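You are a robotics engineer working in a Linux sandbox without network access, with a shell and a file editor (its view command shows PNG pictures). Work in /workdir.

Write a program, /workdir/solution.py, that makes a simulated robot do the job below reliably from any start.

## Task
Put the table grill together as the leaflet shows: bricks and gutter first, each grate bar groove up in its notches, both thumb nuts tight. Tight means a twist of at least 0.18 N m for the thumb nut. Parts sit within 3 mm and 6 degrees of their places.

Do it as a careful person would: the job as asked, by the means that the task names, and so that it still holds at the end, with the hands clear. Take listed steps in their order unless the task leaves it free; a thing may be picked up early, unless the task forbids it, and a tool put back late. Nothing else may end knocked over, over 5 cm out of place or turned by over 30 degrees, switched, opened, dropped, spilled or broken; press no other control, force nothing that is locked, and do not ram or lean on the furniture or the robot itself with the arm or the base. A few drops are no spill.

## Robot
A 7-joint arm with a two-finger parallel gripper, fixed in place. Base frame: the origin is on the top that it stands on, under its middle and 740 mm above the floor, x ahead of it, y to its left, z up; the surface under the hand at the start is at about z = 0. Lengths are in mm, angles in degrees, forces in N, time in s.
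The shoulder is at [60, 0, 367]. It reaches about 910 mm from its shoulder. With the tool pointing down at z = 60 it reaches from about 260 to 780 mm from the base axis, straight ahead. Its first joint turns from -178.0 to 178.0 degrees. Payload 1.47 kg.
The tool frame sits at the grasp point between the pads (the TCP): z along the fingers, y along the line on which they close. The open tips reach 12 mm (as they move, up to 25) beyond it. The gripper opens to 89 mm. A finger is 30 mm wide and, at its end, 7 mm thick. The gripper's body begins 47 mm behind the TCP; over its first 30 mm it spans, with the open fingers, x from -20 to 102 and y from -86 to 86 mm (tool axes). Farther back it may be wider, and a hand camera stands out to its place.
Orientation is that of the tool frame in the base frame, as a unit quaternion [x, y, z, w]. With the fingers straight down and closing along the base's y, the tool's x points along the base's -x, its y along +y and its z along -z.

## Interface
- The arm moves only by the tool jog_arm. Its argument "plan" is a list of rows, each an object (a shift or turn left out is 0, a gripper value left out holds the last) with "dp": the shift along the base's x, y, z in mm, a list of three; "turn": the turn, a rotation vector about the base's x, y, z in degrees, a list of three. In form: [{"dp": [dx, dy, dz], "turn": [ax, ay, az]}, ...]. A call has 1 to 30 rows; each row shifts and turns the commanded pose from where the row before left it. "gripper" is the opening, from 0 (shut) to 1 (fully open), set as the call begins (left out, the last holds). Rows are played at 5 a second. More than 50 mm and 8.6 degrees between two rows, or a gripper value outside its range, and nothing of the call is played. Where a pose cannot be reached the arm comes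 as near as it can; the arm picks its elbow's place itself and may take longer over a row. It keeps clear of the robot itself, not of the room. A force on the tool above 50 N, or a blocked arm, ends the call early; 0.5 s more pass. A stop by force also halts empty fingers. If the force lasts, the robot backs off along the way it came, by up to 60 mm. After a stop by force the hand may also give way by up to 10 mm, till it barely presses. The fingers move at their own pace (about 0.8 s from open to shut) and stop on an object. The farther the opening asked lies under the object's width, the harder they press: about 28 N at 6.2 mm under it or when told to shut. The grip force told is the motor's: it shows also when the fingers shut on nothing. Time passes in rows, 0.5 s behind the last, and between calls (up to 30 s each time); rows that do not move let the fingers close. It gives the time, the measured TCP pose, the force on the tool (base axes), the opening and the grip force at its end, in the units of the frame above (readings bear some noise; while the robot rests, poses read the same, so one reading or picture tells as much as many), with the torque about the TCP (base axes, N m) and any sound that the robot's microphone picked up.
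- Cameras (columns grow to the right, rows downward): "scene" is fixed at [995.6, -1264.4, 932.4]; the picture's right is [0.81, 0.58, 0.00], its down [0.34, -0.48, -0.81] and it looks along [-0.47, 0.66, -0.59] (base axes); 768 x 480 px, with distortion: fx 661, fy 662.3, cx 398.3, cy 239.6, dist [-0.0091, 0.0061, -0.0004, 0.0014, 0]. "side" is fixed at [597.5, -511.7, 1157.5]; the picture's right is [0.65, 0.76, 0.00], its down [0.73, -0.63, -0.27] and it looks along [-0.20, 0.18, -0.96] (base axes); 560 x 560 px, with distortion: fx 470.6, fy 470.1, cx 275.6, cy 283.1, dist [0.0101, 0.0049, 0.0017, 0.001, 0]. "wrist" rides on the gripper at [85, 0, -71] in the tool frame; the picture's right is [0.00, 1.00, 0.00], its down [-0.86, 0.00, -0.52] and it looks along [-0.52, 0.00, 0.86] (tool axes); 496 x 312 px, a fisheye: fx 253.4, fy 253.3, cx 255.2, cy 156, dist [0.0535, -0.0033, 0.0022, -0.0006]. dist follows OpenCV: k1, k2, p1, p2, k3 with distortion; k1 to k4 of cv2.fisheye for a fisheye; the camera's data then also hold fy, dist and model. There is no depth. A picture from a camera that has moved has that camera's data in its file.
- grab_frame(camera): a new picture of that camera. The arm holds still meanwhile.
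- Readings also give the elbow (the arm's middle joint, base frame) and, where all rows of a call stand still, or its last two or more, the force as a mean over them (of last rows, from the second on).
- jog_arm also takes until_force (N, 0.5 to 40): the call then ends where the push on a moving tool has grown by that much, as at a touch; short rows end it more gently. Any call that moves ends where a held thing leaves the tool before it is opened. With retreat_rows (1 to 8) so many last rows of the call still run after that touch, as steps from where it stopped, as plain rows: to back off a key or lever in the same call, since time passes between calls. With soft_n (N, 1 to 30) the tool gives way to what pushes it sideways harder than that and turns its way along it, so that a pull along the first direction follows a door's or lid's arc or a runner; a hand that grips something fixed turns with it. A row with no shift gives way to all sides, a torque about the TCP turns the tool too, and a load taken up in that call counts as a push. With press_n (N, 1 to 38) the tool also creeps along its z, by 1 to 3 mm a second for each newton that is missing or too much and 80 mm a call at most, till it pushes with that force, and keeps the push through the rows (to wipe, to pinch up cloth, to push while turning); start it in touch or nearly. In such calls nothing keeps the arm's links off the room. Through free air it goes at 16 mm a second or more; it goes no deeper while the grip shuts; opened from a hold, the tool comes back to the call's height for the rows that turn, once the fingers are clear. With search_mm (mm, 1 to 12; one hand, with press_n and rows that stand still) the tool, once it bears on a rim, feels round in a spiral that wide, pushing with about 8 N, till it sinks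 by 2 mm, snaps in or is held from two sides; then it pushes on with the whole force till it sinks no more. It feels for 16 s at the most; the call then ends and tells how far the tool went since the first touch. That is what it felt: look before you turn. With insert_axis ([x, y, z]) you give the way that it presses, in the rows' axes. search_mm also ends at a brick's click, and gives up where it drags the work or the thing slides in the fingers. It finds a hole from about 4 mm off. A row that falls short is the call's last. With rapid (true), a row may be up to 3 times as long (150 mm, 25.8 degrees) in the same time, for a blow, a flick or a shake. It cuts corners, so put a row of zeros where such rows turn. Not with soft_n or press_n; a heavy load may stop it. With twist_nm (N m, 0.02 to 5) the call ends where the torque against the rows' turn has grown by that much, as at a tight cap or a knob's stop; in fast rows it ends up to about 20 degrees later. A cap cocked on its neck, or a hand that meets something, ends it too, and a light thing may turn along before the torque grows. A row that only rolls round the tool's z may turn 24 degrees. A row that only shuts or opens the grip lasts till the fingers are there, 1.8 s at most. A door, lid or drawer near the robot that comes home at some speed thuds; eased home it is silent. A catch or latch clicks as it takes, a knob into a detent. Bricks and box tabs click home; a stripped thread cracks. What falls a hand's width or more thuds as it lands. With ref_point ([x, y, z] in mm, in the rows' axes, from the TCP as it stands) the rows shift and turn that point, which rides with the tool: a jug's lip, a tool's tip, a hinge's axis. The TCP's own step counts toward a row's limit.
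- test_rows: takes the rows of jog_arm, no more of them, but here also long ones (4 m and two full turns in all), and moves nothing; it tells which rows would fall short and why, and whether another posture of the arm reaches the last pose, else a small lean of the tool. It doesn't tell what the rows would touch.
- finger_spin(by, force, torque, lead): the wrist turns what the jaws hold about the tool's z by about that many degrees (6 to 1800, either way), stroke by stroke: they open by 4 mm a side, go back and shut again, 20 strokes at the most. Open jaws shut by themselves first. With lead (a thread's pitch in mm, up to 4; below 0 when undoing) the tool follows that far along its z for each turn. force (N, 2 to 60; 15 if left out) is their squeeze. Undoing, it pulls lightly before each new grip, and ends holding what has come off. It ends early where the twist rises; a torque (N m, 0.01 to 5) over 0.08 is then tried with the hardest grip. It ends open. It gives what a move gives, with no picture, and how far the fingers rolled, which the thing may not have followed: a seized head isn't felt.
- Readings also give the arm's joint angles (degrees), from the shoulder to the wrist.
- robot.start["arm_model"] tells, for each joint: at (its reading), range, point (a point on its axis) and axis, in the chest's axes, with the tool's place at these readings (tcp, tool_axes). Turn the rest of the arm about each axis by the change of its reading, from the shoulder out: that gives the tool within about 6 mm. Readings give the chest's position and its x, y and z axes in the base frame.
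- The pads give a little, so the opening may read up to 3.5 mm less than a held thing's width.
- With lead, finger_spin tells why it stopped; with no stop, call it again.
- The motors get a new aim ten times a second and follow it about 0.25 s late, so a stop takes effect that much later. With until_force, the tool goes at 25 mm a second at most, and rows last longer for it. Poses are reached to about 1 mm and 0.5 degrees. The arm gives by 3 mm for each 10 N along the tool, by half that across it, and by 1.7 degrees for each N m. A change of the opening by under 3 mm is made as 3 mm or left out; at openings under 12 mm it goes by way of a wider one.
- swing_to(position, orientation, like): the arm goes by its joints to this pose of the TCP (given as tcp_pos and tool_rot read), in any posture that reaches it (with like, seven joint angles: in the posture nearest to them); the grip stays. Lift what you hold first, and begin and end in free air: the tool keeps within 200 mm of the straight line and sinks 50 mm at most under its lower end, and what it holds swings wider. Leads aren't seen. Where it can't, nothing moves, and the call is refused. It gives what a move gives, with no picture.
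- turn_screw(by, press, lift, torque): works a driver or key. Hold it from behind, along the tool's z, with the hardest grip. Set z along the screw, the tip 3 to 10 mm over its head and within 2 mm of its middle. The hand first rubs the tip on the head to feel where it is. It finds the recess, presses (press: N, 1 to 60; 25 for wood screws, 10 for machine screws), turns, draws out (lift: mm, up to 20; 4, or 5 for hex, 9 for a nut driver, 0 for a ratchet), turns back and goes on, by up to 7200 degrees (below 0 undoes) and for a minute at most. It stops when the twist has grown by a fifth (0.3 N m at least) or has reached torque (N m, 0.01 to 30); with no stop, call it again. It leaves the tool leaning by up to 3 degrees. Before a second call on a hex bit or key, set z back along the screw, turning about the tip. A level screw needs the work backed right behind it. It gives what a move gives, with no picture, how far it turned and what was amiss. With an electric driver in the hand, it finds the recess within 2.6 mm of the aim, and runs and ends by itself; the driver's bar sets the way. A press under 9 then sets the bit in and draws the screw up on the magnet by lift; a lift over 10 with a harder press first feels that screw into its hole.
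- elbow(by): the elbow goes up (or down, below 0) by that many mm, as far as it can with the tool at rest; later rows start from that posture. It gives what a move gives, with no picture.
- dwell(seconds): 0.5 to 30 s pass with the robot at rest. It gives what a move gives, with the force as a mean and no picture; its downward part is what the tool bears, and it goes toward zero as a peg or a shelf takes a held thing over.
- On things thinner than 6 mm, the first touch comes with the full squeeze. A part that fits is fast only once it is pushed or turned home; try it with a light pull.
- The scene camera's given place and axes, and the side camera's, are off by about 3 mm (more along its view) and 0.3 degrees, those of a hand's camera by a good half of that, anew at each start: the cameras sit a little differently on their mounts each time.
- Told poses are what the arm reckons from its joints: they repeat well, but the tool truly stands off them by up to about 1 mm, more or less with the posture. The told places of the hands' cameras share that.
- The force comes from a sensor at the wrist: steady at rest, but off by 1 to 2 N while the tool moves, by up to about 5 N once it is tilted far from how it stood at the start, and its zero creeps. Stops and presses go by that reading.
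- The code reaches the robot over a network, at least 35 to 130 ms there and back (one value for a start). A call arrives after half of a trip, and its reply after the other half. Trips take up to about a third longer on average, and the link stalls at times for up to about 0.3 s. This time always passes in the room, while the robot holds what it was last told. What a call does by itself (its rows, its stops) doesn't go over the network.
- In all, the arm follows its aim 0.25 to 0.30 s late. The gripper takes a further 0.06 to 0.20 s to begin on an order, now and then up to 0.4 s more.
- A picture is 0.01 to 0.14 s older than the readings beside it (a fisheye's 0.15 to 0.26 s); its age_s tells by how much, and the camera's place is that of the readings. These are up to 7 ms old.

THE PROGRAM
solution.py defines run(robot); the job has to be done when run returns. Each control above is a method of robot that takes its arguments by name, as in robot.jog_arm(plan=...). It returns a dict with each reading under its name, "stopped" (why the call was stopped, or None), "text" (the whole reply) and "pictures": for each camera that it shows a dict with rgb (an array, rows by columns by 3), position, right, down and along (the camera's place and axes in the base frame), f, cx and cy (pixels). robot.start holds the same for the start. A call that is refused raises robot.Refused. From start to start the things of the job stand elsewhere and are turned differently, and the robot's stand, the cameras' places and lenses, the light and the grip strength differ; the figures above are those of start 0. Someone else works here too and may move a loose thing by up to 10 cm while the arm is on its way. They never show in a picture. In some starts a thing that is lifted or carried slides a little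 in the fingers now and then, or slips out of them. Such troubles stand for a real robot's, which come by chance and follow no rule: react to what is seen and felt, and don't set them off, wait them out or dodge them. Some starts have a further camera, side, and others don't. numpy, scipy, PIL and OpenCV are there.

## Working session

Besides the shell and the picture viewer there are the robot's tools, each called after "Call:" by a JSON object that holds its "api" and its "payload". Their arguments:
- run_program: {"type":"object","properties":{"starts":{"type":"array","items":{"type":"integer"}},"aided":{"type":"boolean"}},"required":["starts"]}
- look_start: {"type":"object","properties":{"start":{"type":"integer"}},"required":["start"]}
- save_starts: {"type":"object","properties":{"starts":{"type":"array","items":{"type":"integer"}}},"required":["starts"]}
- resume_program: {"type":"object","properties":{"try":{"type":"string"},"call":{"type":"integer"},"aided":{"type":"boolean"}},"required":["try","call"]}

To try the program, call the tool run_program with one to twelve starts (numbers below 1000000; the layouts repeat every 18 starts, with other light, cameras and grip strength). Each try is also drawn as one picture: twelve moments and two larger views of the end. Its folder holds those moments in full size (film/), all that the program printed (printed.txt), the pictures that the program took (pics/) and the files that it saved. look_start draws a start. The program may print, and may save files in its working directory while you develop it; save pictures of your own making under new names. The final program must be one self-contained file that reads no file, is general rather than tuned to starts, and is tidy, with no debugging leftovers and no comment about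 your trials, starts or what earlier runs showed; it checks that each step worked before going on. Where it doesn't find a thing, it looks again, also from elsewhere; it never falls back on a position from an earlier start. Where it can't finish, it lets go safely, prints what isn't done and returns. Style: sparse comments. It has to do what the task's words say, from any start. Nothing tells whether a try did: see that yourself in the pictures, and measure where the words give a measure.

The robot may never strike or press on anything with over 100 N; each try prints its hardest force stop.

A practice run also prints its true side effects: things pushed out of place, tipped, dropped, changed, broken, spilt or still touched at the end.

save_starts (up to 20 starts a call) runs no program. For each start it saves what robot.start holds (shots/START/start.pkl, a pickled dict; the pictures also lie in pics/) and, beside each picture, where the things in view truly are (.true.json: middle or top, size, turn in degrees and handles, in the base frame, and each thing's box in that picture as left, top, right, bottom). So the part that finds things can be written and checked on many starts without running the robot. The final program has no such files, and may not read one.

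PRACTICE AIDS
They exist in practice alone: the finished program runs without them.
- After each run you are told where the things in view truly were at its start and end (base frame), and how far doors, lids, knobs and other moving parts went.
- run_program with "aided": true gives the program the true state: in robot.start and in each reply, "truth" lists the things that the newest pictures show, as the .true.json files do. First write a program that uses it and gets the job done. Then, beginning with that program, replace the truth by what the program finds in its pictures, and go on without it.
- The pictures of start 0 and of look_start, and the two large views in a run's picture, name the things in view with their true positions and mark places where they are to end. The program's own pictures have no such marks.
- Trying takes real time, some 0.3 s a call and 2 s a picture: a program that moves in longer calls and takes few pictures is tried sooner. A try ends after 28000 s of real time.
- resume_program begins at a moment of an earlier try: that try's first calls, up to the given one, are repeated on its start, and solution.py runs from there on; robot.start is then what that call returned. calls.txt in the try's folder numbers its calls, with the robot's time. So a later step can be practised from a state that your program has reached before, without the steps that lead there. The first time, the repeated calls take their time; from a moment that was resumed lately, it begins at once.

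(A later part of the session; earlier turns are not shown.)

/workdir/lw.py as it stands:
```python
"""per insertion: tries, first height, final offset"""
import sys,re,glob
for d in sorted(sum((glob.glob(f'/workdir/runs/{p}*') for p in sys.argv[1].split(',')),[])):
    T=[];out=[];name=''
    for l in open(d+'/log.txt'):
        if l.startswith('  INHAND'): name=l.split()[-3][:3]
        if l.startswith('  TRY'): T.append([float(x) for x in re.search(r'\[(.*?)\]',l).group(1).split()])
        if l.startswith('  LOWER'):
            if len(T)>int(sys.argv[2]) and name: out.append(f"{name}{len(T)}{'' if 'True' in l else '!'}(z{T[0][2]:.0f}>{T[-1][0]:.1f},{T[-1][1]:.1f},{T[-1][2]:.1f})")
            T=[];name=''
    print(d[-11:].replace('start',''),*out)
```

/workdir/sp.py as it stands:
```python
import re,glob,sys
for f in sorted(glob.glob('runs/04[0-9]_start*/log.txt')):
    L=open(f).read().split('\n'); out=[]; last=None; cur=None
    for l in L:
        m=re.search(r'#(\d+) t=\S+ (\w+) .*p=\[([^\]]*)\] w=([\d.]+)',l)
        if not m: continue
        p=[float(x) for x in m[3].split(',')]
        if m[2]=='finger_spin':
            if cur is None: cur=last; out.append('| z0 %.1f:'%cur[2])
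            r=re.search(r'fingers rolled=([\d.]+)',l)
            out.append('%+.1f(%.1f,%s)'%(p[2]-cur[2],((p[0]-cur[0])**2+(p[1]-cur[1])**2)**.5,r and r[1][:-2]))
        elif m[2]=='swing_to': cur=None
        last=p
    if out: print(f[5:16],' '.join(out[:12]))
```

Call:
{"api": "run_program", "payload": {"starts": [90,91,92,93,94,95,96,97,98,99,100,101]}}

```text
start 90: the program ran to its end; ended at 1211 s after 552 calls; force stops 0; side effects: none; picture: runs/050_start90/film.png
truly, at the start (base frame, mm): grill firebox middle [273.0, -298.0, 58.0], turned 85.0 degrees; firebrick middle [457.0, -461.0, 11.0], turned -177.0 degrees; firebrick middle [488.0, -374.0, 11.0], turned 174.0 degrees; firebrick middle [483.0, -288.0, 11.0], turned -179.0 degrees; fat gutter middle [235.0, 107.0, 11.0], turned -177.0 degrees; notched rail middle [314.0, -58.0, 20.0], turned 176.0 degrees; notched rail middle [317.0, -13.0, 20.0], turned 176.0 degrees; wind shield middle [320.0, 32.0, 50.0], turned 176.0 degrees; grate bar middle [483.0, -606.0, 18.0], turned -175.0 degrees; grate bar middle [447.0, -610.0, 18.0], turned -175.0 degrees; grate bar middle [412.0, -613.0, 18.0], turned -175.0 degrees; grate bar middle [376.0, -616.0, 18.0], turned -175.0 degrees; grate bar middle [340.0, -620.0, 18.0], turned -175.0 degrees; grate bar middle [304.0, -623.0, 18.0], turned -175.0 degrees; grate bar middle [268.0, -626.0, 18.0], turned -175.0 degrees; grate bar middle [232.0, -630.0, 18.0], turned -175.0 degrees
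truly, at the end (base frame, mm): grill firebox middle [273.0, -298.0, 58.0], turned 85.0 degrees; firebrick middle [253.0, -297.0, 40.0], turned -95.0 degrees; firebrick middle [245.0, -375.0, 40.0], turned -95.0 degrees; firebrick middle [260.0, -218.0, 40.0], turned 85.0 degrees; fat gutter middle [368.0, -308.0, 57.0], turned -95.0 degrees; notched rail middle [317.0, -303.0, 79.0], turned 85.0 degrees; notched rail middle [228.0, -295.0, 79.0], turned 85.0 degrees; wind shield middle [167.0, -289.0, 109.0], turned 85.0 degrees; grate bar middle [263.0, -404.0, 90.0], turned 84.0 degrees; grate bar middle [265.0, -374.0, 90.0], turned 85.0 degrees; grate bar middle [268.0, -344.0, 90.0], turned 84.0 degrees; grate bar middle [271.0, -313.0, 90.0], turned 85.0 degrees; grate bar middle [274.0, -283.0, 90.0], turned -95.0 degrees; grate bar middle [277.0, -254.0, 90.0], turned -95.0 degrees; grate bar middle [280.0, -225.0, 90.0], turned -95.0 degrees; grate bar middle [283.0, -194.0, 90.0], turned -95.0 degrees
[0, 0, 0, 0, 0, 0, 0]

start 91: the program ran to its end; ended at 1469 s after 761 calls; force stops 0; side effects: none; picture: runs/050_start91/film.png
truly, at the start (base frame, mm): grill firebox middle [288.0, -323.0, 58.0], turned 92.0 degrees; firebrick middle [485.0, -478.0, 11.0], turned -180.0 degrees; firebrick middle [466.0, -401.0, 11.0], turned -178.0 degrees; firebrick middle [488.0, -284.0, 11.0], turned -178.0 degrees; fat gutter middle [292.0, 111.0, 11.0], turned 177.0 degrees; notched rail middle [269.0, -69.0, 20.0], turned 168.0 degrees; notched rail middle [278.0, -25.0, 20.0], turned 168.0 degrees; wind shield middle [288.0, 20.0, 50.0], turned 168.0 degrees; grate bar middle [421.0, -635.0, 18.0], turned -177.0 degrees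; grate bar middle [385.0, -637.0, 18.0], turned -177.0 degrees; grate bar middle [350.0, -639.0, 18.0], turned -177.0 degrees; grate bar middle [314.0, -641.0, 18.0], turned -177.0 degrees; grate bar middle [278.0, -643.0, 18.0], turned -177.0 degrees; grate bar middle [242.0, -645.0, 18.0], turned -177.0 degrees; grate bar middle [206.0, -646.0, 18.0], turned -177.0 degrees; grate bar middle [170.0, -648.0, 18.0], turned -177.0 degrees
truly, at the end (base frame, mm): grill firebox middle [288.0, -323.0, 58.0], turned 92.0 degrees; firebrick middle [267.0, -324.0, 40.0], turned 92.0 degrees; firebrick middle [269.0, -402.0, 40.0], turned -88.0 degrees; firebrick middle [265.0, -246.0, 40.0], turned 92.0 degrees; fat gutter middle [384.0, -320.0, 57.0], turned -88.0 degrees; notched rail middle [242.0, -325.0, 79.0], turned 92.0 degrees; notched rail middle [332.0, -321.0, 79.0], turned 92.0 degrees; wind shield middle [289.0, 61.0, 18.0], turned 168.0 degrees; grate bar middle [290.0, -428.0, 90.0], turned 93.0 degrees; grate bar middle [290.0, -398.0, 90.0], turned 92.0 degrees; grate bar middle [289.0, -367.0, 90.0], turned 93.0 degrees; grate bar middle [287.0, -338.0, 90.0], turned 93.0 degrees; grate bar middle [287.0, -308.0, 90.0], turned 92.0 degrees; grate bar middle [286.0, -278.0, 90.0], turned -87.0 degrees; grate bar middle [285.0, -247.0, 90.0], turned -88.0 degrees; grate bar middle [284.0, -218.0, 90.0], turned 92.0 degrees
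install
    raise Trouble(f"no {kind.name} was found")
<run_path>.Trouble: no wind shield was found

[0, 0, 0, 0, 1, 2, 2]

start 92: the program ran to its end; ended at 1177 s after 549 calls; force stops 0; side effects: none; picture: runs/050_start92/film.png
truly, at the start (base frame, mm): grill firebox middle [256.0, -311.0, 58.0], turned 85.0 degrees; firebrick middle [479.0, -464.0, 11.0], turned -171.0 degrees; firebrick middle [471.0, -371.0, 11.0], turned 169.0 degrees; firebrick middle [463.0, -285.0, 11.0], turned 168.0 degrees; fat gutter middle [268.0, 108.0, 11.0], turned -174.0 degrees; notched rail middle [302.0, -72.0, 20.0], turned -174.0 degrees; notched rail middle [297.0, -27.0, 20.0], turned -174.0 degrees; wind shield middle [292.0, 18.0, 50.0], turned -174.0 degrees; grate bar middle [476.0, -646.0, 18.0], turned 176.0 degrees; grate bar middle [440.0, -644.0, 18.0], turned 176.0 degrees; grate bar middle [405.0, -641.0, 18.0], turned 176.0 degrees; grate bar middle [369.0, -639.0, 18.0], turned 176.0 degrees; grate bar middle [333.0, -636.0, 18.0], turned 176.0 degrees; grate bar middle [297.0, -634.0, 18.0], turned 176.0 degrees; grate bar middle [261.0, -631.0, 18.0], turned 176.0 degrees; grate bar middle [225.0, -629.0, 18.0], turned 176.0 degrees
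truly, at the end (base frame, mm): grill firebox middle [256.0, -311.0, 58.0], turned 85.0 degrees; firebrick middle [236.0, -310.0, 40.0], turned -96.0 degrees; firebrick middle [227.0, -387.0, 40.0], turned -96.0 degrees; firebrick middle [243.0, -230.0, 40.0], turned 84.0 degrees; fat gutter middle [351.0, -319.0, 57.0], turned -96.0 degrees; notched rail middle [300.0, -315.0, 79.0], turned 85.0 degrees; notched rail middle [211.0, -307.0, 79.0], turned 85.0 degrees; wind shield middle [148.0, -300.0, 109.0], turned 85.0 degrees; grate bar middle [246.0, -415.0, 90.0], turned 84.0 degrees; grate bar middle [248.0, -386.0, 90.0], turned 84.0 degrees; grate bar middle [251.0, -356.0, 90.0], turned 84.0 degrees; grate bar middle [254.0, -326.0, 90.0], turned 84.0 degrees; grate bar middle [257.0, -296.0, 90.0], turned 84.0 degrees; grate bar middle [259.0, -266.0, 90.0], turned -96.0 degrees; grate bar middle [262.0, -236.0, 90.0], turned -96.0 degrees; grate bar middle [265.0, -207.0, 90.0], turned -96.0 degrees
[0, 0, 0, 0, 0, 0, 0]

start 93: the program ran to its end; ended at 1925 s after 1067 calls; force stops 0; side effects: none; picture: runs/050_start93/film.png
truly, at the start (base frame, mm): grill firebox middle [243.0, -357.0, 58.0], turned 86.0 degrees; firebrick middle [451.0, -509.0, 11.0], turned -177.0 degrees; firebrick middle [482.0, -419.0, 11.0], turned 179.0 degrees; firebrick middle [435.0, -347.0, 11.0], turned 180.0 degrees; fat gutter middle [255.0, 56.0, 11.0], turned -178.0 degrees; notched rail middle [287.0, -111.0, 20.0], turned 179.0 degrees; notched rail middle [288.0, -66.0, 20.0], turned 179.0 degrees; wind shield middle [289.0, -20.0, 50.0], turned 179.0 degrees; grate bar middle [422.0, -676.0, 18.0], turned -178.0 degrees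; grate bar middle [386.0, -677.0, 18.0], turned -178.0 degrees; grate bar middle [350.0, -678.0, 18.0], turned -178.0 degrees; grate bar middle [314.0, -680.0, 18.0], turned -178.0 degrees; grate bar middle [278.0, -681.0, 18.0], turned -178.0 degrees; grate bar middle [242.0, -682.0, 18.0], turned -178.0 degrees; grate bar middle [206.0, -683.0, 18.0], turned -178.0 degrees; grate bar middle [170.0, -685.0, 18.0], turned -178.0 degrees
truly, at the end (base frame, mm): grill firebox middle [243.0, -357.0, 58.0], turned 86.0 degrees; firebrick middle [223.0, -357.0, 40.0], turned 86.0 degrees; firebrick middle [218.0, -435.0, 40.0], turned -94.0 degrees; firebrick middle [229.0, -278.0, 40.0], turned 86.0 degrees; fat gutter middle [339.0, -364.0, 57.0], turned 86.0 degrees; notched rail middle [288.0, -361.0, 79.0], turned 86.0 degrees; notched rail middle [198.0, -354.0, 79.0], turned 86.0 degrees; wind shield middle [135.0, -350.0, 109.0], turned 86.0 degrees; grate bar middle [236.0, -463.0, 90.0], turned 86.0 degrees; grate bar middle [238.0, -433.0, 90.0], turned 86.0 degrees; grate bar middle [240.0, -403.0, 90.0], turned 86.0 degrees; grate bar middle [243.0, -373.0, 90.0], turned 86.0 degrees; grate bar middle [245.0, -343.0, 90.0], turned 86.0 degrees; grate bar middle [246.0, -313.0, 90.0], turned -94.0 degrees; grate bar middle [248.0, -283.0, 90.0], turned -94.0 degrees; grate bar middle [250.0, -253.0, 90.0], turned -94.0 degrees
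[0, 0, 0, 0, 0, 0, 0]

start 94: the program ran to its end; ended at 1155 s after 512 calls; force stops 0; side effects: none; picture: runs/050_start94/film.png
truly, at the start (base frame, mm): grill firebox middle [314.0, -294.0, 58.0], turned 95.0 degrees; firebrick middle [532.0, -466.0, 11.0], turned 178.0 degrees; firebrick middle [505.0, -376.0, 11.0], turned 168.0 degrees; firebrick middle [499.0, -281.0, 11.0], turned 175.0 degrees; fat gutter middle [338.0, 99.0, 11.0], turned -179.0 degrees; notched rail middle [362.0, -65.0, 20.0], turned -176.0 degrees; notched rail middle [359.0, -21.0, 20.0], turned -176.0 degrees; wind shield middle [356.0, 25.0, 50.0], turned -176.0 degrees; grate bar middle [520.0, -638.0, 18.0], turned 169.0 degrees; grate bar middle [485.0, -632.0, 18.0], turned 169.0 degrees; grate bar middle [449.0, -625.0, 18.0], turned 169.0 degrees; grate bar middle [414.0, -618.0, 18.0], turned 169.0 degrees; grate bar middle [379.0, -612.0, 18.0], turned 169.0 degrees; grate bar middle [343.0, -605.0, 18.0], turned 169.0 degrees; grate bar middle [308.0, -598.0, 18.0], turned 169.0 degrees; grate bar middle [272.0, -592.0, 18.0], turned 169.0 degrees
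truly, at the end (base frame, mm): grill firebox middle [314.0, -294.0, 58.0], turned 95.0 degrees; firebrick middle [294.0, -297.0, 40.0], turned 95.0 degrees; firebrick middle [300.0, -375.0, 40.0], turned -85.0 degrees; firebrick middle [287.0, -217.0, 40.0], turned 95.0 degrees; fat gutter middle [409.0, -287.0, 57.0], turned -85.0 degrees; notched rail middle [359.0, -291.0, 79.0], turned 95.0 degrees; notched rail middle [269.0, -298.0, 79.0], turned 95.0 degrees; wind shield middle [206.0, -304.0, 109.0], turned 95.0 degrees; grate bar middle [323.0, -399.0, 90.0], turned 95.0 degrees; grate bar middle [320.0, -370.0, 90.0], turned 94.0 degrees; grate bar middle [318.0, -339.0, 90.0], turned 95.0 degrees; grate bar middle [316.0, -310.0, 90.0], turned 95.0 degrees; grate bar middle [313.0, -280.0, 90.0], turned 95.0 degrees; grate bar middle [310.0, -250.0, 90.0], turned 95.0 degrees; grate bar middle [308.0, -220.0, 90.0], turned -85.0 degrees; grate bar middle [306.0, -190.0, 90.0], turned -85.0 degrees
[0, 0, 0, 0, 0, 0, 0]

start 95: the program ran to its end; ended at 1067 s after 506 calls; force stops 0; side effects: none; picture: runs/050_start95/film.png
truly, at the start (base frame, mm): grill firebox middle [310.0, -313.0, 58.0], turned 85.0 degrees; firebrick middle [537.0, -467.0, 11.0], turned 169.0 degrees; firebrick middle [492.0, -375.0, 11.0], turned -177.0 degrees; firebrick middle [536.0, -303.0, 11.0], turned 178.0 degrees; fat gutter middle [302.0, 105.0, 11.0], turned -173.0 degrees; notched rail middle [311.0, -62.0, 20.0], turned -174.0 degrees; notched rail middle [306.0, -17.0, 20.0], turned -174.0 degrees; wind shield middle [301.0, 28.0, 50.0], turned -174.0 degrees; grate bar middle [474.0, -645.0, 18.0], turned 176.0 degrees;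 grate bar middle [438.0, -643.0, 18.0], turned 176.0 degrees; grate bar middle [402.0, -640.0, 18.0], turned 176.0 degrees; grate bar middle [366.0, -638.0, 18.0], turned 176.0 degrees; grate bar middle [330.0, -636.0, 18.0], turned 176.0 degrees; grate bar middle [294.0, -633.0, 18.0], turned 176.0 degrees; grate bar middle [258.0, -631.0, 18.0], turned 176.0 degrees; grate bar middle [222.0, -629.0, 18.0], turned 176.0 degrees
truly, at the end (base frame, mm): grill firebox middle [310.0, -313.0, 58.0], turned 85.0 degrees; firebrick middle [290.0, -311.0, 40.0], turned 85.0 degrees; firebrick middle [326.0, -395.0, 44.0], turned -95.0 degrees; firebrick middle [536.0, -303.0, 11.0], turned 178.0 degrees; fat gutter middle [302.0, 105.0, 11.0], turned -173.0 degrees; notched rail middle [311.0, -62.0, 20.0], turned -174.0 degrees; notched rail middle [306.0, -17.0, 20.0], turned -174.0 degrees; wind shield middle [301.0, 28.0, 50.0], turned -174.0 degrees; grate bar middle [474.0, -645.0, 18.0], turned 176.0 degrees; grate bar middle [438.0, -643.0, 18.0], turned 176.0 degrees; grate bar middle [402.0, -640.0, 18.0], turned 176.0 degrees; grate bar middle [366.0, -638.0, 18.0], turned 176.0 degrees; grate bar middle [330.0, -636.0, 18.0], turned 176.0 degrees; grate bar middle [294.0, -633.0, 18.0], turned 176.0 degrees; grate bar middle [258.0, -631.0, 18.0], turned 176.0 degrees; grate bar middle [222.0, -629.0, 18.0], turned 176.0 degrees
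t.kind.name} could not be set right")
<run_path>.Trouble: a fallen firebrick could not be set right

[2, 1, 2, 8, 1, 2, 2]

start 96: the program ran to its end; ended at 1440 s after 714 calls; force stops 0; side effects: none; picture: runs/050_start96/film.png
truly, at the start (base frame, mm): grill firebox middle [262.0, -315.0, 58.0], turned 88.0 degrees; firebrick middle [463.0, -481.0, 11.0], turned -175.0 degrees; firebrick middle [472.0, -376.0, 11.0], turned 164.0 degrees; firebrick middle [438.0, -289.0, 11.0], turned 179.0 degrees; fat gutter middle [266.0, 88.0, 11.0], turned -174.0 degrees; notched rail middle [294.0, -68.0, 20.0], turned 180.0 degrees; notched rail middle [295.0, -23.0, 20.0], turned 180.0 degrees; wind shield middle [295.0, 23.0, 50.0], turned 180.0 degrees; grate bar middle [453.0, -628.0, 18.0], turned -179.0 degrees; grate bar middle [417.0, -628.0, 18.0], turned -179.0 degrees; grate bar middle [381.0, -629.0, 18.0], turned -179.0 degrees; grate bar middle [345.0, -629.0, 18.0], turned -179.0 degrees; grate bar middle [309.0, -630.0, 18.0], turned -179.0 degrees; grate bar middle [273.0, -630.0, 18.0], turned -179.0 degrees; grate bar middle [238.0, -631.0, 18.0], turned -179.0 degrees; grate bar middle [202.0, -631.0, 18.0], turned -179.0 degrees
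truly, at the end (base frame, mm): grill firebox middle [262.0, -315.0, 58.0], turned 88.0 degrees; firebrick middle [241.0, -315.0, 40.0], turned -92.0 degrees; firebrick middle [239.0, -393.0, 40.0], turned -92.0 degrees; firebrick middle [244.0, -236.0, 40.0], turned 88.0 degrees; fat gutter middle [357.0, -318.0, 57.0], turned 88.0 degrees; notched rail middle [307.0, -316.0, 79.0], turned 88.0 degrees; notched rail middle [217.0, -313.0, 79.0], turned 88.0 degrees; wind shield middle [156.0, -313.0, 109.0], turned 88.0 degrees; grate bar middle [259.0, -420.0, 90.0], turned 88.0 degrees; grate bar middle [260.0, -390.0, 90.0], turned 88.0 degrees; grate bar middle [260.0, -360.0, 90.0], turned 88.0 degrees; grate bar middle [261.0, -330.0, 90.0], turned 88.0 degrees; grate bar middle [262.0, -300.0, 90.0], turned 88.0 degrees; grate bar middle [264.0, -270.0, 90.0], turned -92.0 degrees; grate bar middle [265.0, -240.0, 90.0], turned -92.0 degrees; grate bar middle [266.0, -210.0, 90.0], turned -92.0 degrees
[0, 0, 0, 0, 0, 0, 0]

start 97: the program ran to its end; ended at 1165 s after 505 calls; force stops 0; side effects: none; picture: runs/050_start97/film.png
truly, at the start (base frame, mm): grill firebox middle [289.0, -312.0, 58.0], turned 91.0 degrees; firebrick middle [473.0, -453.0, 11.0], turned -178.0 degrees; firebrick middle [475.0, -374.0, 11.0], turned -179.0 degrees; firebrick middle [490.0, -293.0, 11.0], turned 169.0 degrees; fat gutter middle [346.0, 82.0, 11.0], turned -180.0 degrees; notched rail middle [302.0, -90.0, 20.0], turned -176.0 degrees; notched rail middle [299.0, -45.0, 20.0], turned -176.0 degrees; wind shield middle [296.0, 0.0, 50.0], turned -176.0 degrees; grate bar middle [484.0, -639.0, 18.0], turned 180.0 degrees;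 grate bar middle [448.0, -639.0, 18.0], turned 180.0 degrees; grate bar middle [412.0, -639.0, 18.0], turned 180.0 degrees; grate bar middle [376.0, -639.0, 18.0], turned 180.0 degrees; grate bar middle [340.0, -638.0, 18.0], turned 180.0 degrees; grate bar middle [304.0, -638.0, 18.0], turned 180.0 degrees; grate bar middle [268.0, -638.0, 18.0], turned 180.0 degrees; grate bar middle [232.0, -637.0, 18.0], turned 180.0 degrees
truly, at the end (base frame, mm): grill firebox middle [289.0, -312.0, 58.0], turned 91.0 degrees; firebrick middle [269.0, -313.0, 40.0], turned 90.0 degrees; firebrick middle [270.0, -391.0, 40.0], turned -89.0 degrees; firebrick middle [268.0, -233.0, 40.0], turned 91.0 degrees; fat gutter middle [386.0, -312.0, 57.0], turned -89.0 degrees; notched rail middle [333.0, -312.0, 79.0], turned 91.0 degrees; notched rail middle [244.0, -313.0, 79.0], turned 91.0 degrees; wind shield middle [183.0, -315.0, 109.0], turned 91.0 degrees; grate bar middle [290.0, -418.0, 90.0], turned 91.0 degrees; grate bar middle [289.0, -388.0, 90.0], turned 91.0 degrees; grate bar middle [290.0, -357.0, 90.0], turned 91.0 degrees; grate bar middle [289.0, -328.0, 90.0], turned 90.0 degrees; grate bar middle [289.0, -297.0, 90.0], turned 91.0 degrees; grate bar middle [289.0, -268.0, 90.0], turned -90.0 degrees; grate bar middle [288.0, -238.0, 90.0], turned -90.0 degrees; grate bar middle [288.0, -208.0, 90.0], turned -90.0 degrees
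[0, 0, 0, 0, 0, 0, 0]

start 98: the program ran to its end; ended at 1212 s after 543 calls; force stops 0; side effects: none; picture: runs/050_start98/film.png
truly, at the start (base frame, mm): grill firebox middle [257.0, -318.0, 58.0], turned 87.0 degrees; firebrick middle [444.0, -474.0, 11.0], turned 164.0 degrees; firebrick middle [439.0, -379.0, 11.0], turned 172.0 degrees; firebrick middle [436.0, -287.0, 11.0], turned -174.0 degrees; fat gutter middle [336.0, 101.0, 11.0], turned 180.0 degrees; notched rail middle [311.0, -68.0, 20.0], turned -178.0 degrees; notched rail middle [310.0, -23.0, 20.0], turned -178.0 degrees; wind shield middle [309.0, 23.0, 50.0], turned -178.0 degrees; grate bar middle [444.0, -635.0, 18.0], turned 177.0 degrees; grate bar middle [408.0, -633.0, 18.0], turned 177.0 degrees; grate bar middle [372.0, -631.0, 18.0], turned 177.0 degrees; grate bar middle [336.0, -629.0, 18.0], turned 177.0 degrees; grate bar middle [300.0, -627.0, 18.0], turned 177.0 degrees; grate bar middle [264.0, -626.0, 18.0], turned 177.0 degrees; grate bar middle [228.0, -624.0, 18.0], turned 177.0 degrees; grate bar middle [192.0, -622.0, 18.0], turned 177.0 degrees
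truly, at the end (base frame, mm): grill firebox middle [257.0, -318.0, 58.0], turned 87.0 degrees; firebrick middle [236.0, -317.0, 40.0], turned 87.0 degrees; firebrick middle [232.0, -395.0, 40.0], turned -93.0 degrees; firebrick middle [241.0, -238.0, 40.0], turned 87.0 degrees; fat gutter middle [352.0, -322.0, 57.0], turned 87.0 degrees; notched rail middle [302.0, -321.0, 79.0], turned 87.0 degrees; notched rail middle [211.0, -316.0, 79.0], turned 87.0 degrees; wind shield middle [149.0, -313.0, 109.0], turned 87.0 degrees; grate bar middle [250.0, -423.0, 90.0], turned 88.0 degrees; grate bar middle [252.0, -393.0, 90.0], turned 87.0 degrees; grate bar middle [253.0, -364.0, 90.0], turned 87.0 degrees; grate bar middle [256.0, -333.0, 90.0], turned 87.0 degrees; grate bar middle [257.0, -303.0, 90.0], turned 87.0 degrees; grate bar middle [259.0, -274.0, 90.0], turned -93.0 degrees; grate bar middle [261.0, -244.0, 90.0], turned -93.0 degrees; grate bar middle [262.0, -214.0, 90.0], turned -93.0 degrees
[0, 0, 0, 0, 0, 0, 0]

start 99: the program ran to its end; ended at 1203 s after 513 calls; force stops 0; side effects: none; picture: runs/050_start99/film.png
truly, at the start (base frame, mm): grill firebox middle [267.0, -287.0, 58.0], turned 89.0 degrees; firebrick middle [469.0, -464.0, 11.0], turned -176.0 degrees; firebrick middle [440.0, -389.0, 11.0], turned 178.0 degrees; firebrick middle [477.0, -295.0, 11.0], turned 164.0 degrees; fat gutter middle [297.0, 107.0, 11.0], turned 178.0 degrees; notched rail middle [310.0, -57.0, 20.0], turned -177.0 degrees; notched rail middle [308.0, -12.0, 20.0], turned -177.0 degrees; wind shield middle [306.0, 33.0, 50.0], turned -177.0 degrees; grate bar middle [434.0, -624.0, 18.0], turned 176.0 degrees; grate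 bar middle [399.0, -622.0, 18.0], turned 176.0 degrees; grate bar middle [363.0, -620.0, 18.0], turned 176.0 degrees; grate bar middle [327.0, -617.0, 18.0], turned 176.0 degrees; grate bar middle [291.0, -615.0, 18.0], turned 176.0 degrees; grate bar middle [255.0, -613.0, 18.0], turned 176.0 degrees; grate bar middle [219.0, -611.0, 18.0], turned 176.0 degrees; grate bar middle [183.0, -608.0, 18.0], turned 176.0 degrees
truly, at the end (base frame, mm): grill firebox middle [267.0, -287.0, 58.0], turned 90.0 degrees; firebrick middle [247.0, -287.0, 40.0], turned -90.0 degrees; firebrick middle [246.0, -366.0, 40.0], turned -90.0 degrees; firebrick middle [247.0, -208.0, 40.0], turned 90.0 degrees; fat gutter middle [362.0, -287.0, 57.0], turned 90.0 degrees; notched rail middle [312.0, -287.0, 79.0], turned 90.0 degrees; notched rail middle [222.0, -287.0, 79.0], turned 90.0 degrees; wind shield middle [158.0, -287.0, 109.0], turned 90.0 degrees; grate bar middle [266.0, -392.0, 90.0], turned 90.0 degrees; grate bar middle [266.0, -362.0, 90.0], turned 90.0 degrees; grate bar middle [266.0, -332.0, 90.0], turned 90.0 degrees; grate bar middle [266.0, -302.0, 90.0], turned 90.0 degrees; grate bar middle [266.0, -272.0, 90.0], turned 90.0 degrees; grate bar middle [267.0, -243.0, 90.0], turned -91.0 degrees; grate bar middle [267.0, -212.0, 90.0], turned -91.0 degrees; grate bar middle [267.0, -182.0, 90.0], turned -90.0 degrees
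[0, 0, 0, 0, 0, 0, 0]

start 100: the program ran to its end; ended at 1435 s after 699 calls; force stops 0; side effects: none; picture: runs/050_start100/film.png
truly, at the start (base frame, mm): grill firebox middle [330.0, -292.0, 58.0], turned 89.0 degrees; firebrick middle [514.0, -478.0, 11.0], turned -158.0 degrees; firebrick middle [511.0, -387.0, 11.0], turned 172.0 degrees; firebrick middle [524.0, -301.0, 11.0], turned -169.0 degrees; fat gutter middle [349.0, 110.0, 11.0], turned 177.0 degrees; notched rail middle [303.0, -59.0, 20.0], turned 175.0 degrees; notched rail middle [307.0, -14.0, 20.0], turned 175.0 degrees; wind shield middle [311.0, 31.0, 50.0], turned 175.0 degrees; grate bar middle [446.0, -637.0, 18.0], turned 174.0 degrees; grate bar middle [410.0, -633.0, 18.0], turned 174.0 degrees; grate bar middle [374.0, -630.0, 18.0], turned 174.0 degrees; grate bar middle [339.0, -626.0, 18.0], turned 174.0 degrees; grate bar middle [303.0, -622.0, 18.0], turned 174.0 degrees; grate bar middle [267.0, -619.0, 18.0], turned 174.0 degrees; grate bar middle [231.0, -615.0, 18.0], turned 174.0 degrees; grate bar middle [195.0, -612.0, 18.0], turned 174.0 degrees
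truly, at the end (base frame, mm): grill firebox middle [330.0, -292.0, 58.0], turned 89.0 degrees; firebrick middle [310.0, -293.0, 40.0], turned -91.0 degrees; firebrick middle [308.0, -371.0, 40.0], turned -91.0 degrees; firebrick middle [312.0, -213.0, 40.0], turned 89.0 degrees; fat gutter middle [426.0, -294.0, 57.0], turned -91.0 degrees; notched rail middle [375.0, -293.0, 79.0], turned 89.0 degrees; notched rail middle [284.0, -291.0, 79.0], turned 89.0 degrees; wind shield middle [222.0, -292.0, 109.0], turned 89.0 degrees; grate bar middle [327.0, -397.0, 90.0], turned 89.0 degrees; grate bar middle [328.0, -368.0, 90.0], turned 89.0 degrees; grate bar middle [329.0, -338.0, 90.0], turned 89.0 degrees; grate bar middle [329.0, -308.0, 90.0], turned 89.0 degrees; grate bar middle [329.0, -278.0, 90.0], turned 89.0 degrees; grate bar middle [332.0, -248.0, 90.0], turned -91.0 degrees; grate bar middle [331.0, -218.0, 90.0], turned -91.0 degrees; grate bar middle [333.0, -188.0, 90.0], turned -91.0 degrees
[0, 0, 0, 0, 0, 0, 0]

start 101: the program ran to its end; ended at 1154 s after 520 calls; force stops 0; side effects: none; picture: runs/050_start101/film.png
truly, at the start (base frame, mm): grill firebox middle [247.0, -364.0, 58.0], turned 87.0 degrees; firebrick middle [455.0, -506.0, 11.0], turned -178.0 degrees; firebrick middle [432.0, -425.0, 11.0], turned -171.0 degrees; firebrick middle [470.0, -341.0, 11.0], turned 175.0 degrees; fat gutter middle [346.0, 50.0, 11.0], turned 175.0 degrees; notched rail middle [271.0, -118.0, 20.0], turned -174.0 degrees; notched rail middle [267.0, -74.0, 20.0], turned -174.0 degrees; wind shield middle [262.0, -28.0, 50.0], turned -174.0 degrees; grate bar middle [407.0, -667.0, 18.0], turned -180.0 degrees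; grate bar middle [371.0, -668.0, 18.0], turned -180.0 degrees; grate bar middle [335.0, -668.0, 18.0], turned -180.0 degrees; grate bar middle [299.0, -668.0, 18.0], turned -180.0 degrees; grate bar middle [263.0, -668.0, 18.0], turned -180.0 degrees; grate bar middle [227.0, -668.0, 18.0], turned -180.0 degrees; grate bar middle [191.0, -669.0, 18.0], turned -180.0 degrees; grate bar middle [155.0, -669.0, 18.0], turned -180.0 degrees
truly, at the end (base frame, mm): grill firebox middle [247.0, -364.0, 58.0], turned 87.0 degrees; firebrick middle [227.0, -363.0, 40.0], turned 86.0 degrees; firebrick middle [222.0, -441.0, 40.0], turned -93.0 degrees; firebrick middle [231.0, -284.0, 40.0], turned 87.0 degrees; fat gutter middle [343.0, -369.0, 57.0], turned 87.0 degrees; notched rail middle [292.0, -367.0, 79.0], turned 87.0 degrees; notched rail middle [203.0, -362.0, 79.0], turned 87.0 degrees; wind shield middle [140.0, -358.0, 109.0], turned 87.0 degrees; grate bar middle [242.0, -469.0, 90.0], turned 87.0 degrees; grate bar middle [243.0, -439.0, 90.0], turned 87.0 degrees; grate bar middle [245.0, -409.0, 90.0], turned 87.0 degrees; grate bar middle [247.0, -379.0, 90.0], turned 87.0 degrees; grate bar middle [248.0, -349.0, 90.0], turned 87.0 degrees; grate bar middle [250.0, -320.0, 90.0], turned -93.0 degrees; grate bar middle [252.0, -289.0, 90.0], turned -93.0 degrees; grate bar middle [254.0, -260.0, 90.0], turned -93.0 degrees
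[0, 0, 0, 0, 0, 0, 0]
```

```bash
cd /workdir; python dr.py 050; sed -i "s/runs\/04\[0-9\]_start/runs\/05[0-9]_start/" sp.py; python sp.py; python lw.py 050 2
```

```text
050_start100
  ok  <slip> 620:nut S(525,-223,8,t0) S z6
050_start101

050_start90

050_start91
  ok  <slip> 195:bar S(420,-635,19,t9)
  ok  <slip> 378:bar S(312,-245,108,t84) S T S(471,-393,8,t90) T t S(413,-29,9,t83) S T T S(474,-344,13,t0)
  XX  <slip> 570:shield S(273,38,23,t95) S D S D s s S s*8 END <run_path>.Trouble: no wind shield was found
050_start92

050_start93

050_start94

050_start95
  XX  <slip> 62:firebrick S(331,-395,46,t3) S D S D S D S D S S D S D s S S D S S D S S D S D S S D S D S S D S D S D END <run_path>.Trouble: a fallen firebrick could not be set right
050_start96
  ok  <slip> 180:bar S(456,-627,19,t9)
050_start97

050_start98

050_start99
  ok  <slip> 245:bar S(324,-617,19,t8)
failed, ok [2, 5]
050_start10 | z0 135.2: -1.4(1.0,450) -3.1(0.9,450) -3.4(1.1,450) -5.0(1.7,450) -5.8(0.9,368) | z0 139.0: -1.4(0.1,450) -2.7(0.7,450) -4.4(1.7,450) -4.4(0.9,450) -5.0(0.6,371)
050_start10 | z0 135.3: -1.3(0.6,450) -1.8(0.4,450) -3.7(0.4,450) -4.4(0.4,450) -5.1(0.3,329) | z0 135.7: -1.1(0.4,450) -2.8(0.6,450) -3.8(0.4,450) -4.8(0.6,450) -7.0(0.5,312)
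050_start90 | z0 135.5: -0.9(0.8,450) -3.3(1.0,450) -2.7(1.4,450) -4.7(1.2,450) -5.7(0.9,378) | z0 135.0: -1.5(1.0,450) -3.2(0.9,450) -3.4(0.8,450) -5.7(0.4,450) -6.8(0.6,387)
050_start92 | z0 135.2: -1.3(0.5,450) -2.1(1.2,450) -4.2(0.3,450) -3.8(0.6,450) -5.4(0.9,379) | z0 134.7: -1.2(1.6,450) -2.4(3.2,450) -3.8(1.4,450) -5.6(1.4,450) -6.1(1.7,366)
050_start93 | z0 134.8: -1.2(1.1,450) -3.2(1.1,450) -4.6(0.6,450) -5.2(0.6,450) -5.3(0.7,379) | z0 137.0: -1.8(0.6,450) -2.4(0.4,450) -2.6(0.4,450) -4.9(0.8,450) -6.6(0.9,450)
050_start94 | z0 135.7: -1.6(0.2,450) -2.4(0.1,450) -2.9(0.3,450) -5.4(0.4,450) -5.2(0.7,352) | z0 135.5: -1.0(0.5,450) -1.9(0.8,450) -2.1(0.8,450) -6.0(0.6,450) -6.2(0.4,349)
050_start96 | z0 135.2: -1.8(0.2,450) -2.6(0.3,450) -3.6(0.3,450) -4.8(0.6,450) -6.3(0.3,382) | z0 135.7: -1.0(0.4,450) -2.4(1.3,450) -4.0(0.7,450) -5.0(1.1,450) -5.6(0.6,355)
050_start97 | z0 134.8: -0.5(0.4,450) -0.8(0.5,450) -2.2(0.6,450) -4.1(0.9,450) -4.8(0.7,351) | z0 136.3: -1.6(0.2,450) -2.4(1.2,450) -2.3(0.3,450) -5.3(0.7,450) -5.8(0.2,397)
050_start98 | z0 135.1: -0.8(0.4,450) -3.2(0.3,450) -4.4(0.1,450) -6.0(0.2,450) -5.3(0.4,350) | z0 135.3: -1.4(0.3,450) -2.8(0.5,450) -3.8(0.5,450) -4.7(0.8,450) -6.0(0.5,362)
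050_start99 | z0 135.2: -0.7(0.4,450) -2.0(0.3,450) -3.7(0.7,450) -5.3(0.1,450) -4.3(0.7,351) | z0 135.0: +0.1(0.4,450) -1.2(0.5,450) -4.0(0.5,450) -5.4(0.5,450) -7.4(0.8,450)
50_100 bar53!(z3>-0.0,0.1,8.8) bar3(z8>-0.0,0.1,2.2)
50_101 fir3(z6>0.2,0.0,1.9) rai4(z22>-0.3,0.2,0.7) shi5(z35>0.8,0.2,0.3) nut3(z15>-0.4,0.1,7.0)
050_90 rai5(z22>0.1,-0.1,3.7) nut5(z17>0.5,-0.9,6.6)
050_91 gut3(z12>-0.2,-0.3,0.1) bar5(z5>-0.1,-0.9,2.2)
050_92 gut4(z11>0.4,0.1,-0.0) shi5(z34>0.9,0.8,0.4) nut9(z17>-1.9,-0.4,6.8)
050_93 rai6(z23>0.0,1.1,1.3) rai4(z24>0.2,0.2,1.4) bar3(z6>-0.1,0.3,-0.2) shi147!(z35>5.1,0.5,20.3) han3(z39>0.1,-0.2,-0.1)
050_94 nut4(z16>-0.4,-0.0,6.5)
050_95
050_96 fir3(z6>0.4,0.9,-1.3) bar53!(z4>-0.3,1.6,9.4) bar3(z7>0.2,-0.2,0.1) bar4(z6>0.0,-0.9,-0.0) nut4(z16>-0.8,-0.6,6.5)
050_97 bar3(z6>-0.4,-0.1,0.4) shi3(z28>-0.2,-0.1,-0.2) nut3(z16>-0.6,-0.2,7.8)
050_98 rai4(z23>-0.5,0.8,0.9) rai12(z24>0.0,0.7,2.1) nut3(z16>0.6,0.6,7.0) nut6(z16>-1.2,0.3,6.6)
050_99
```

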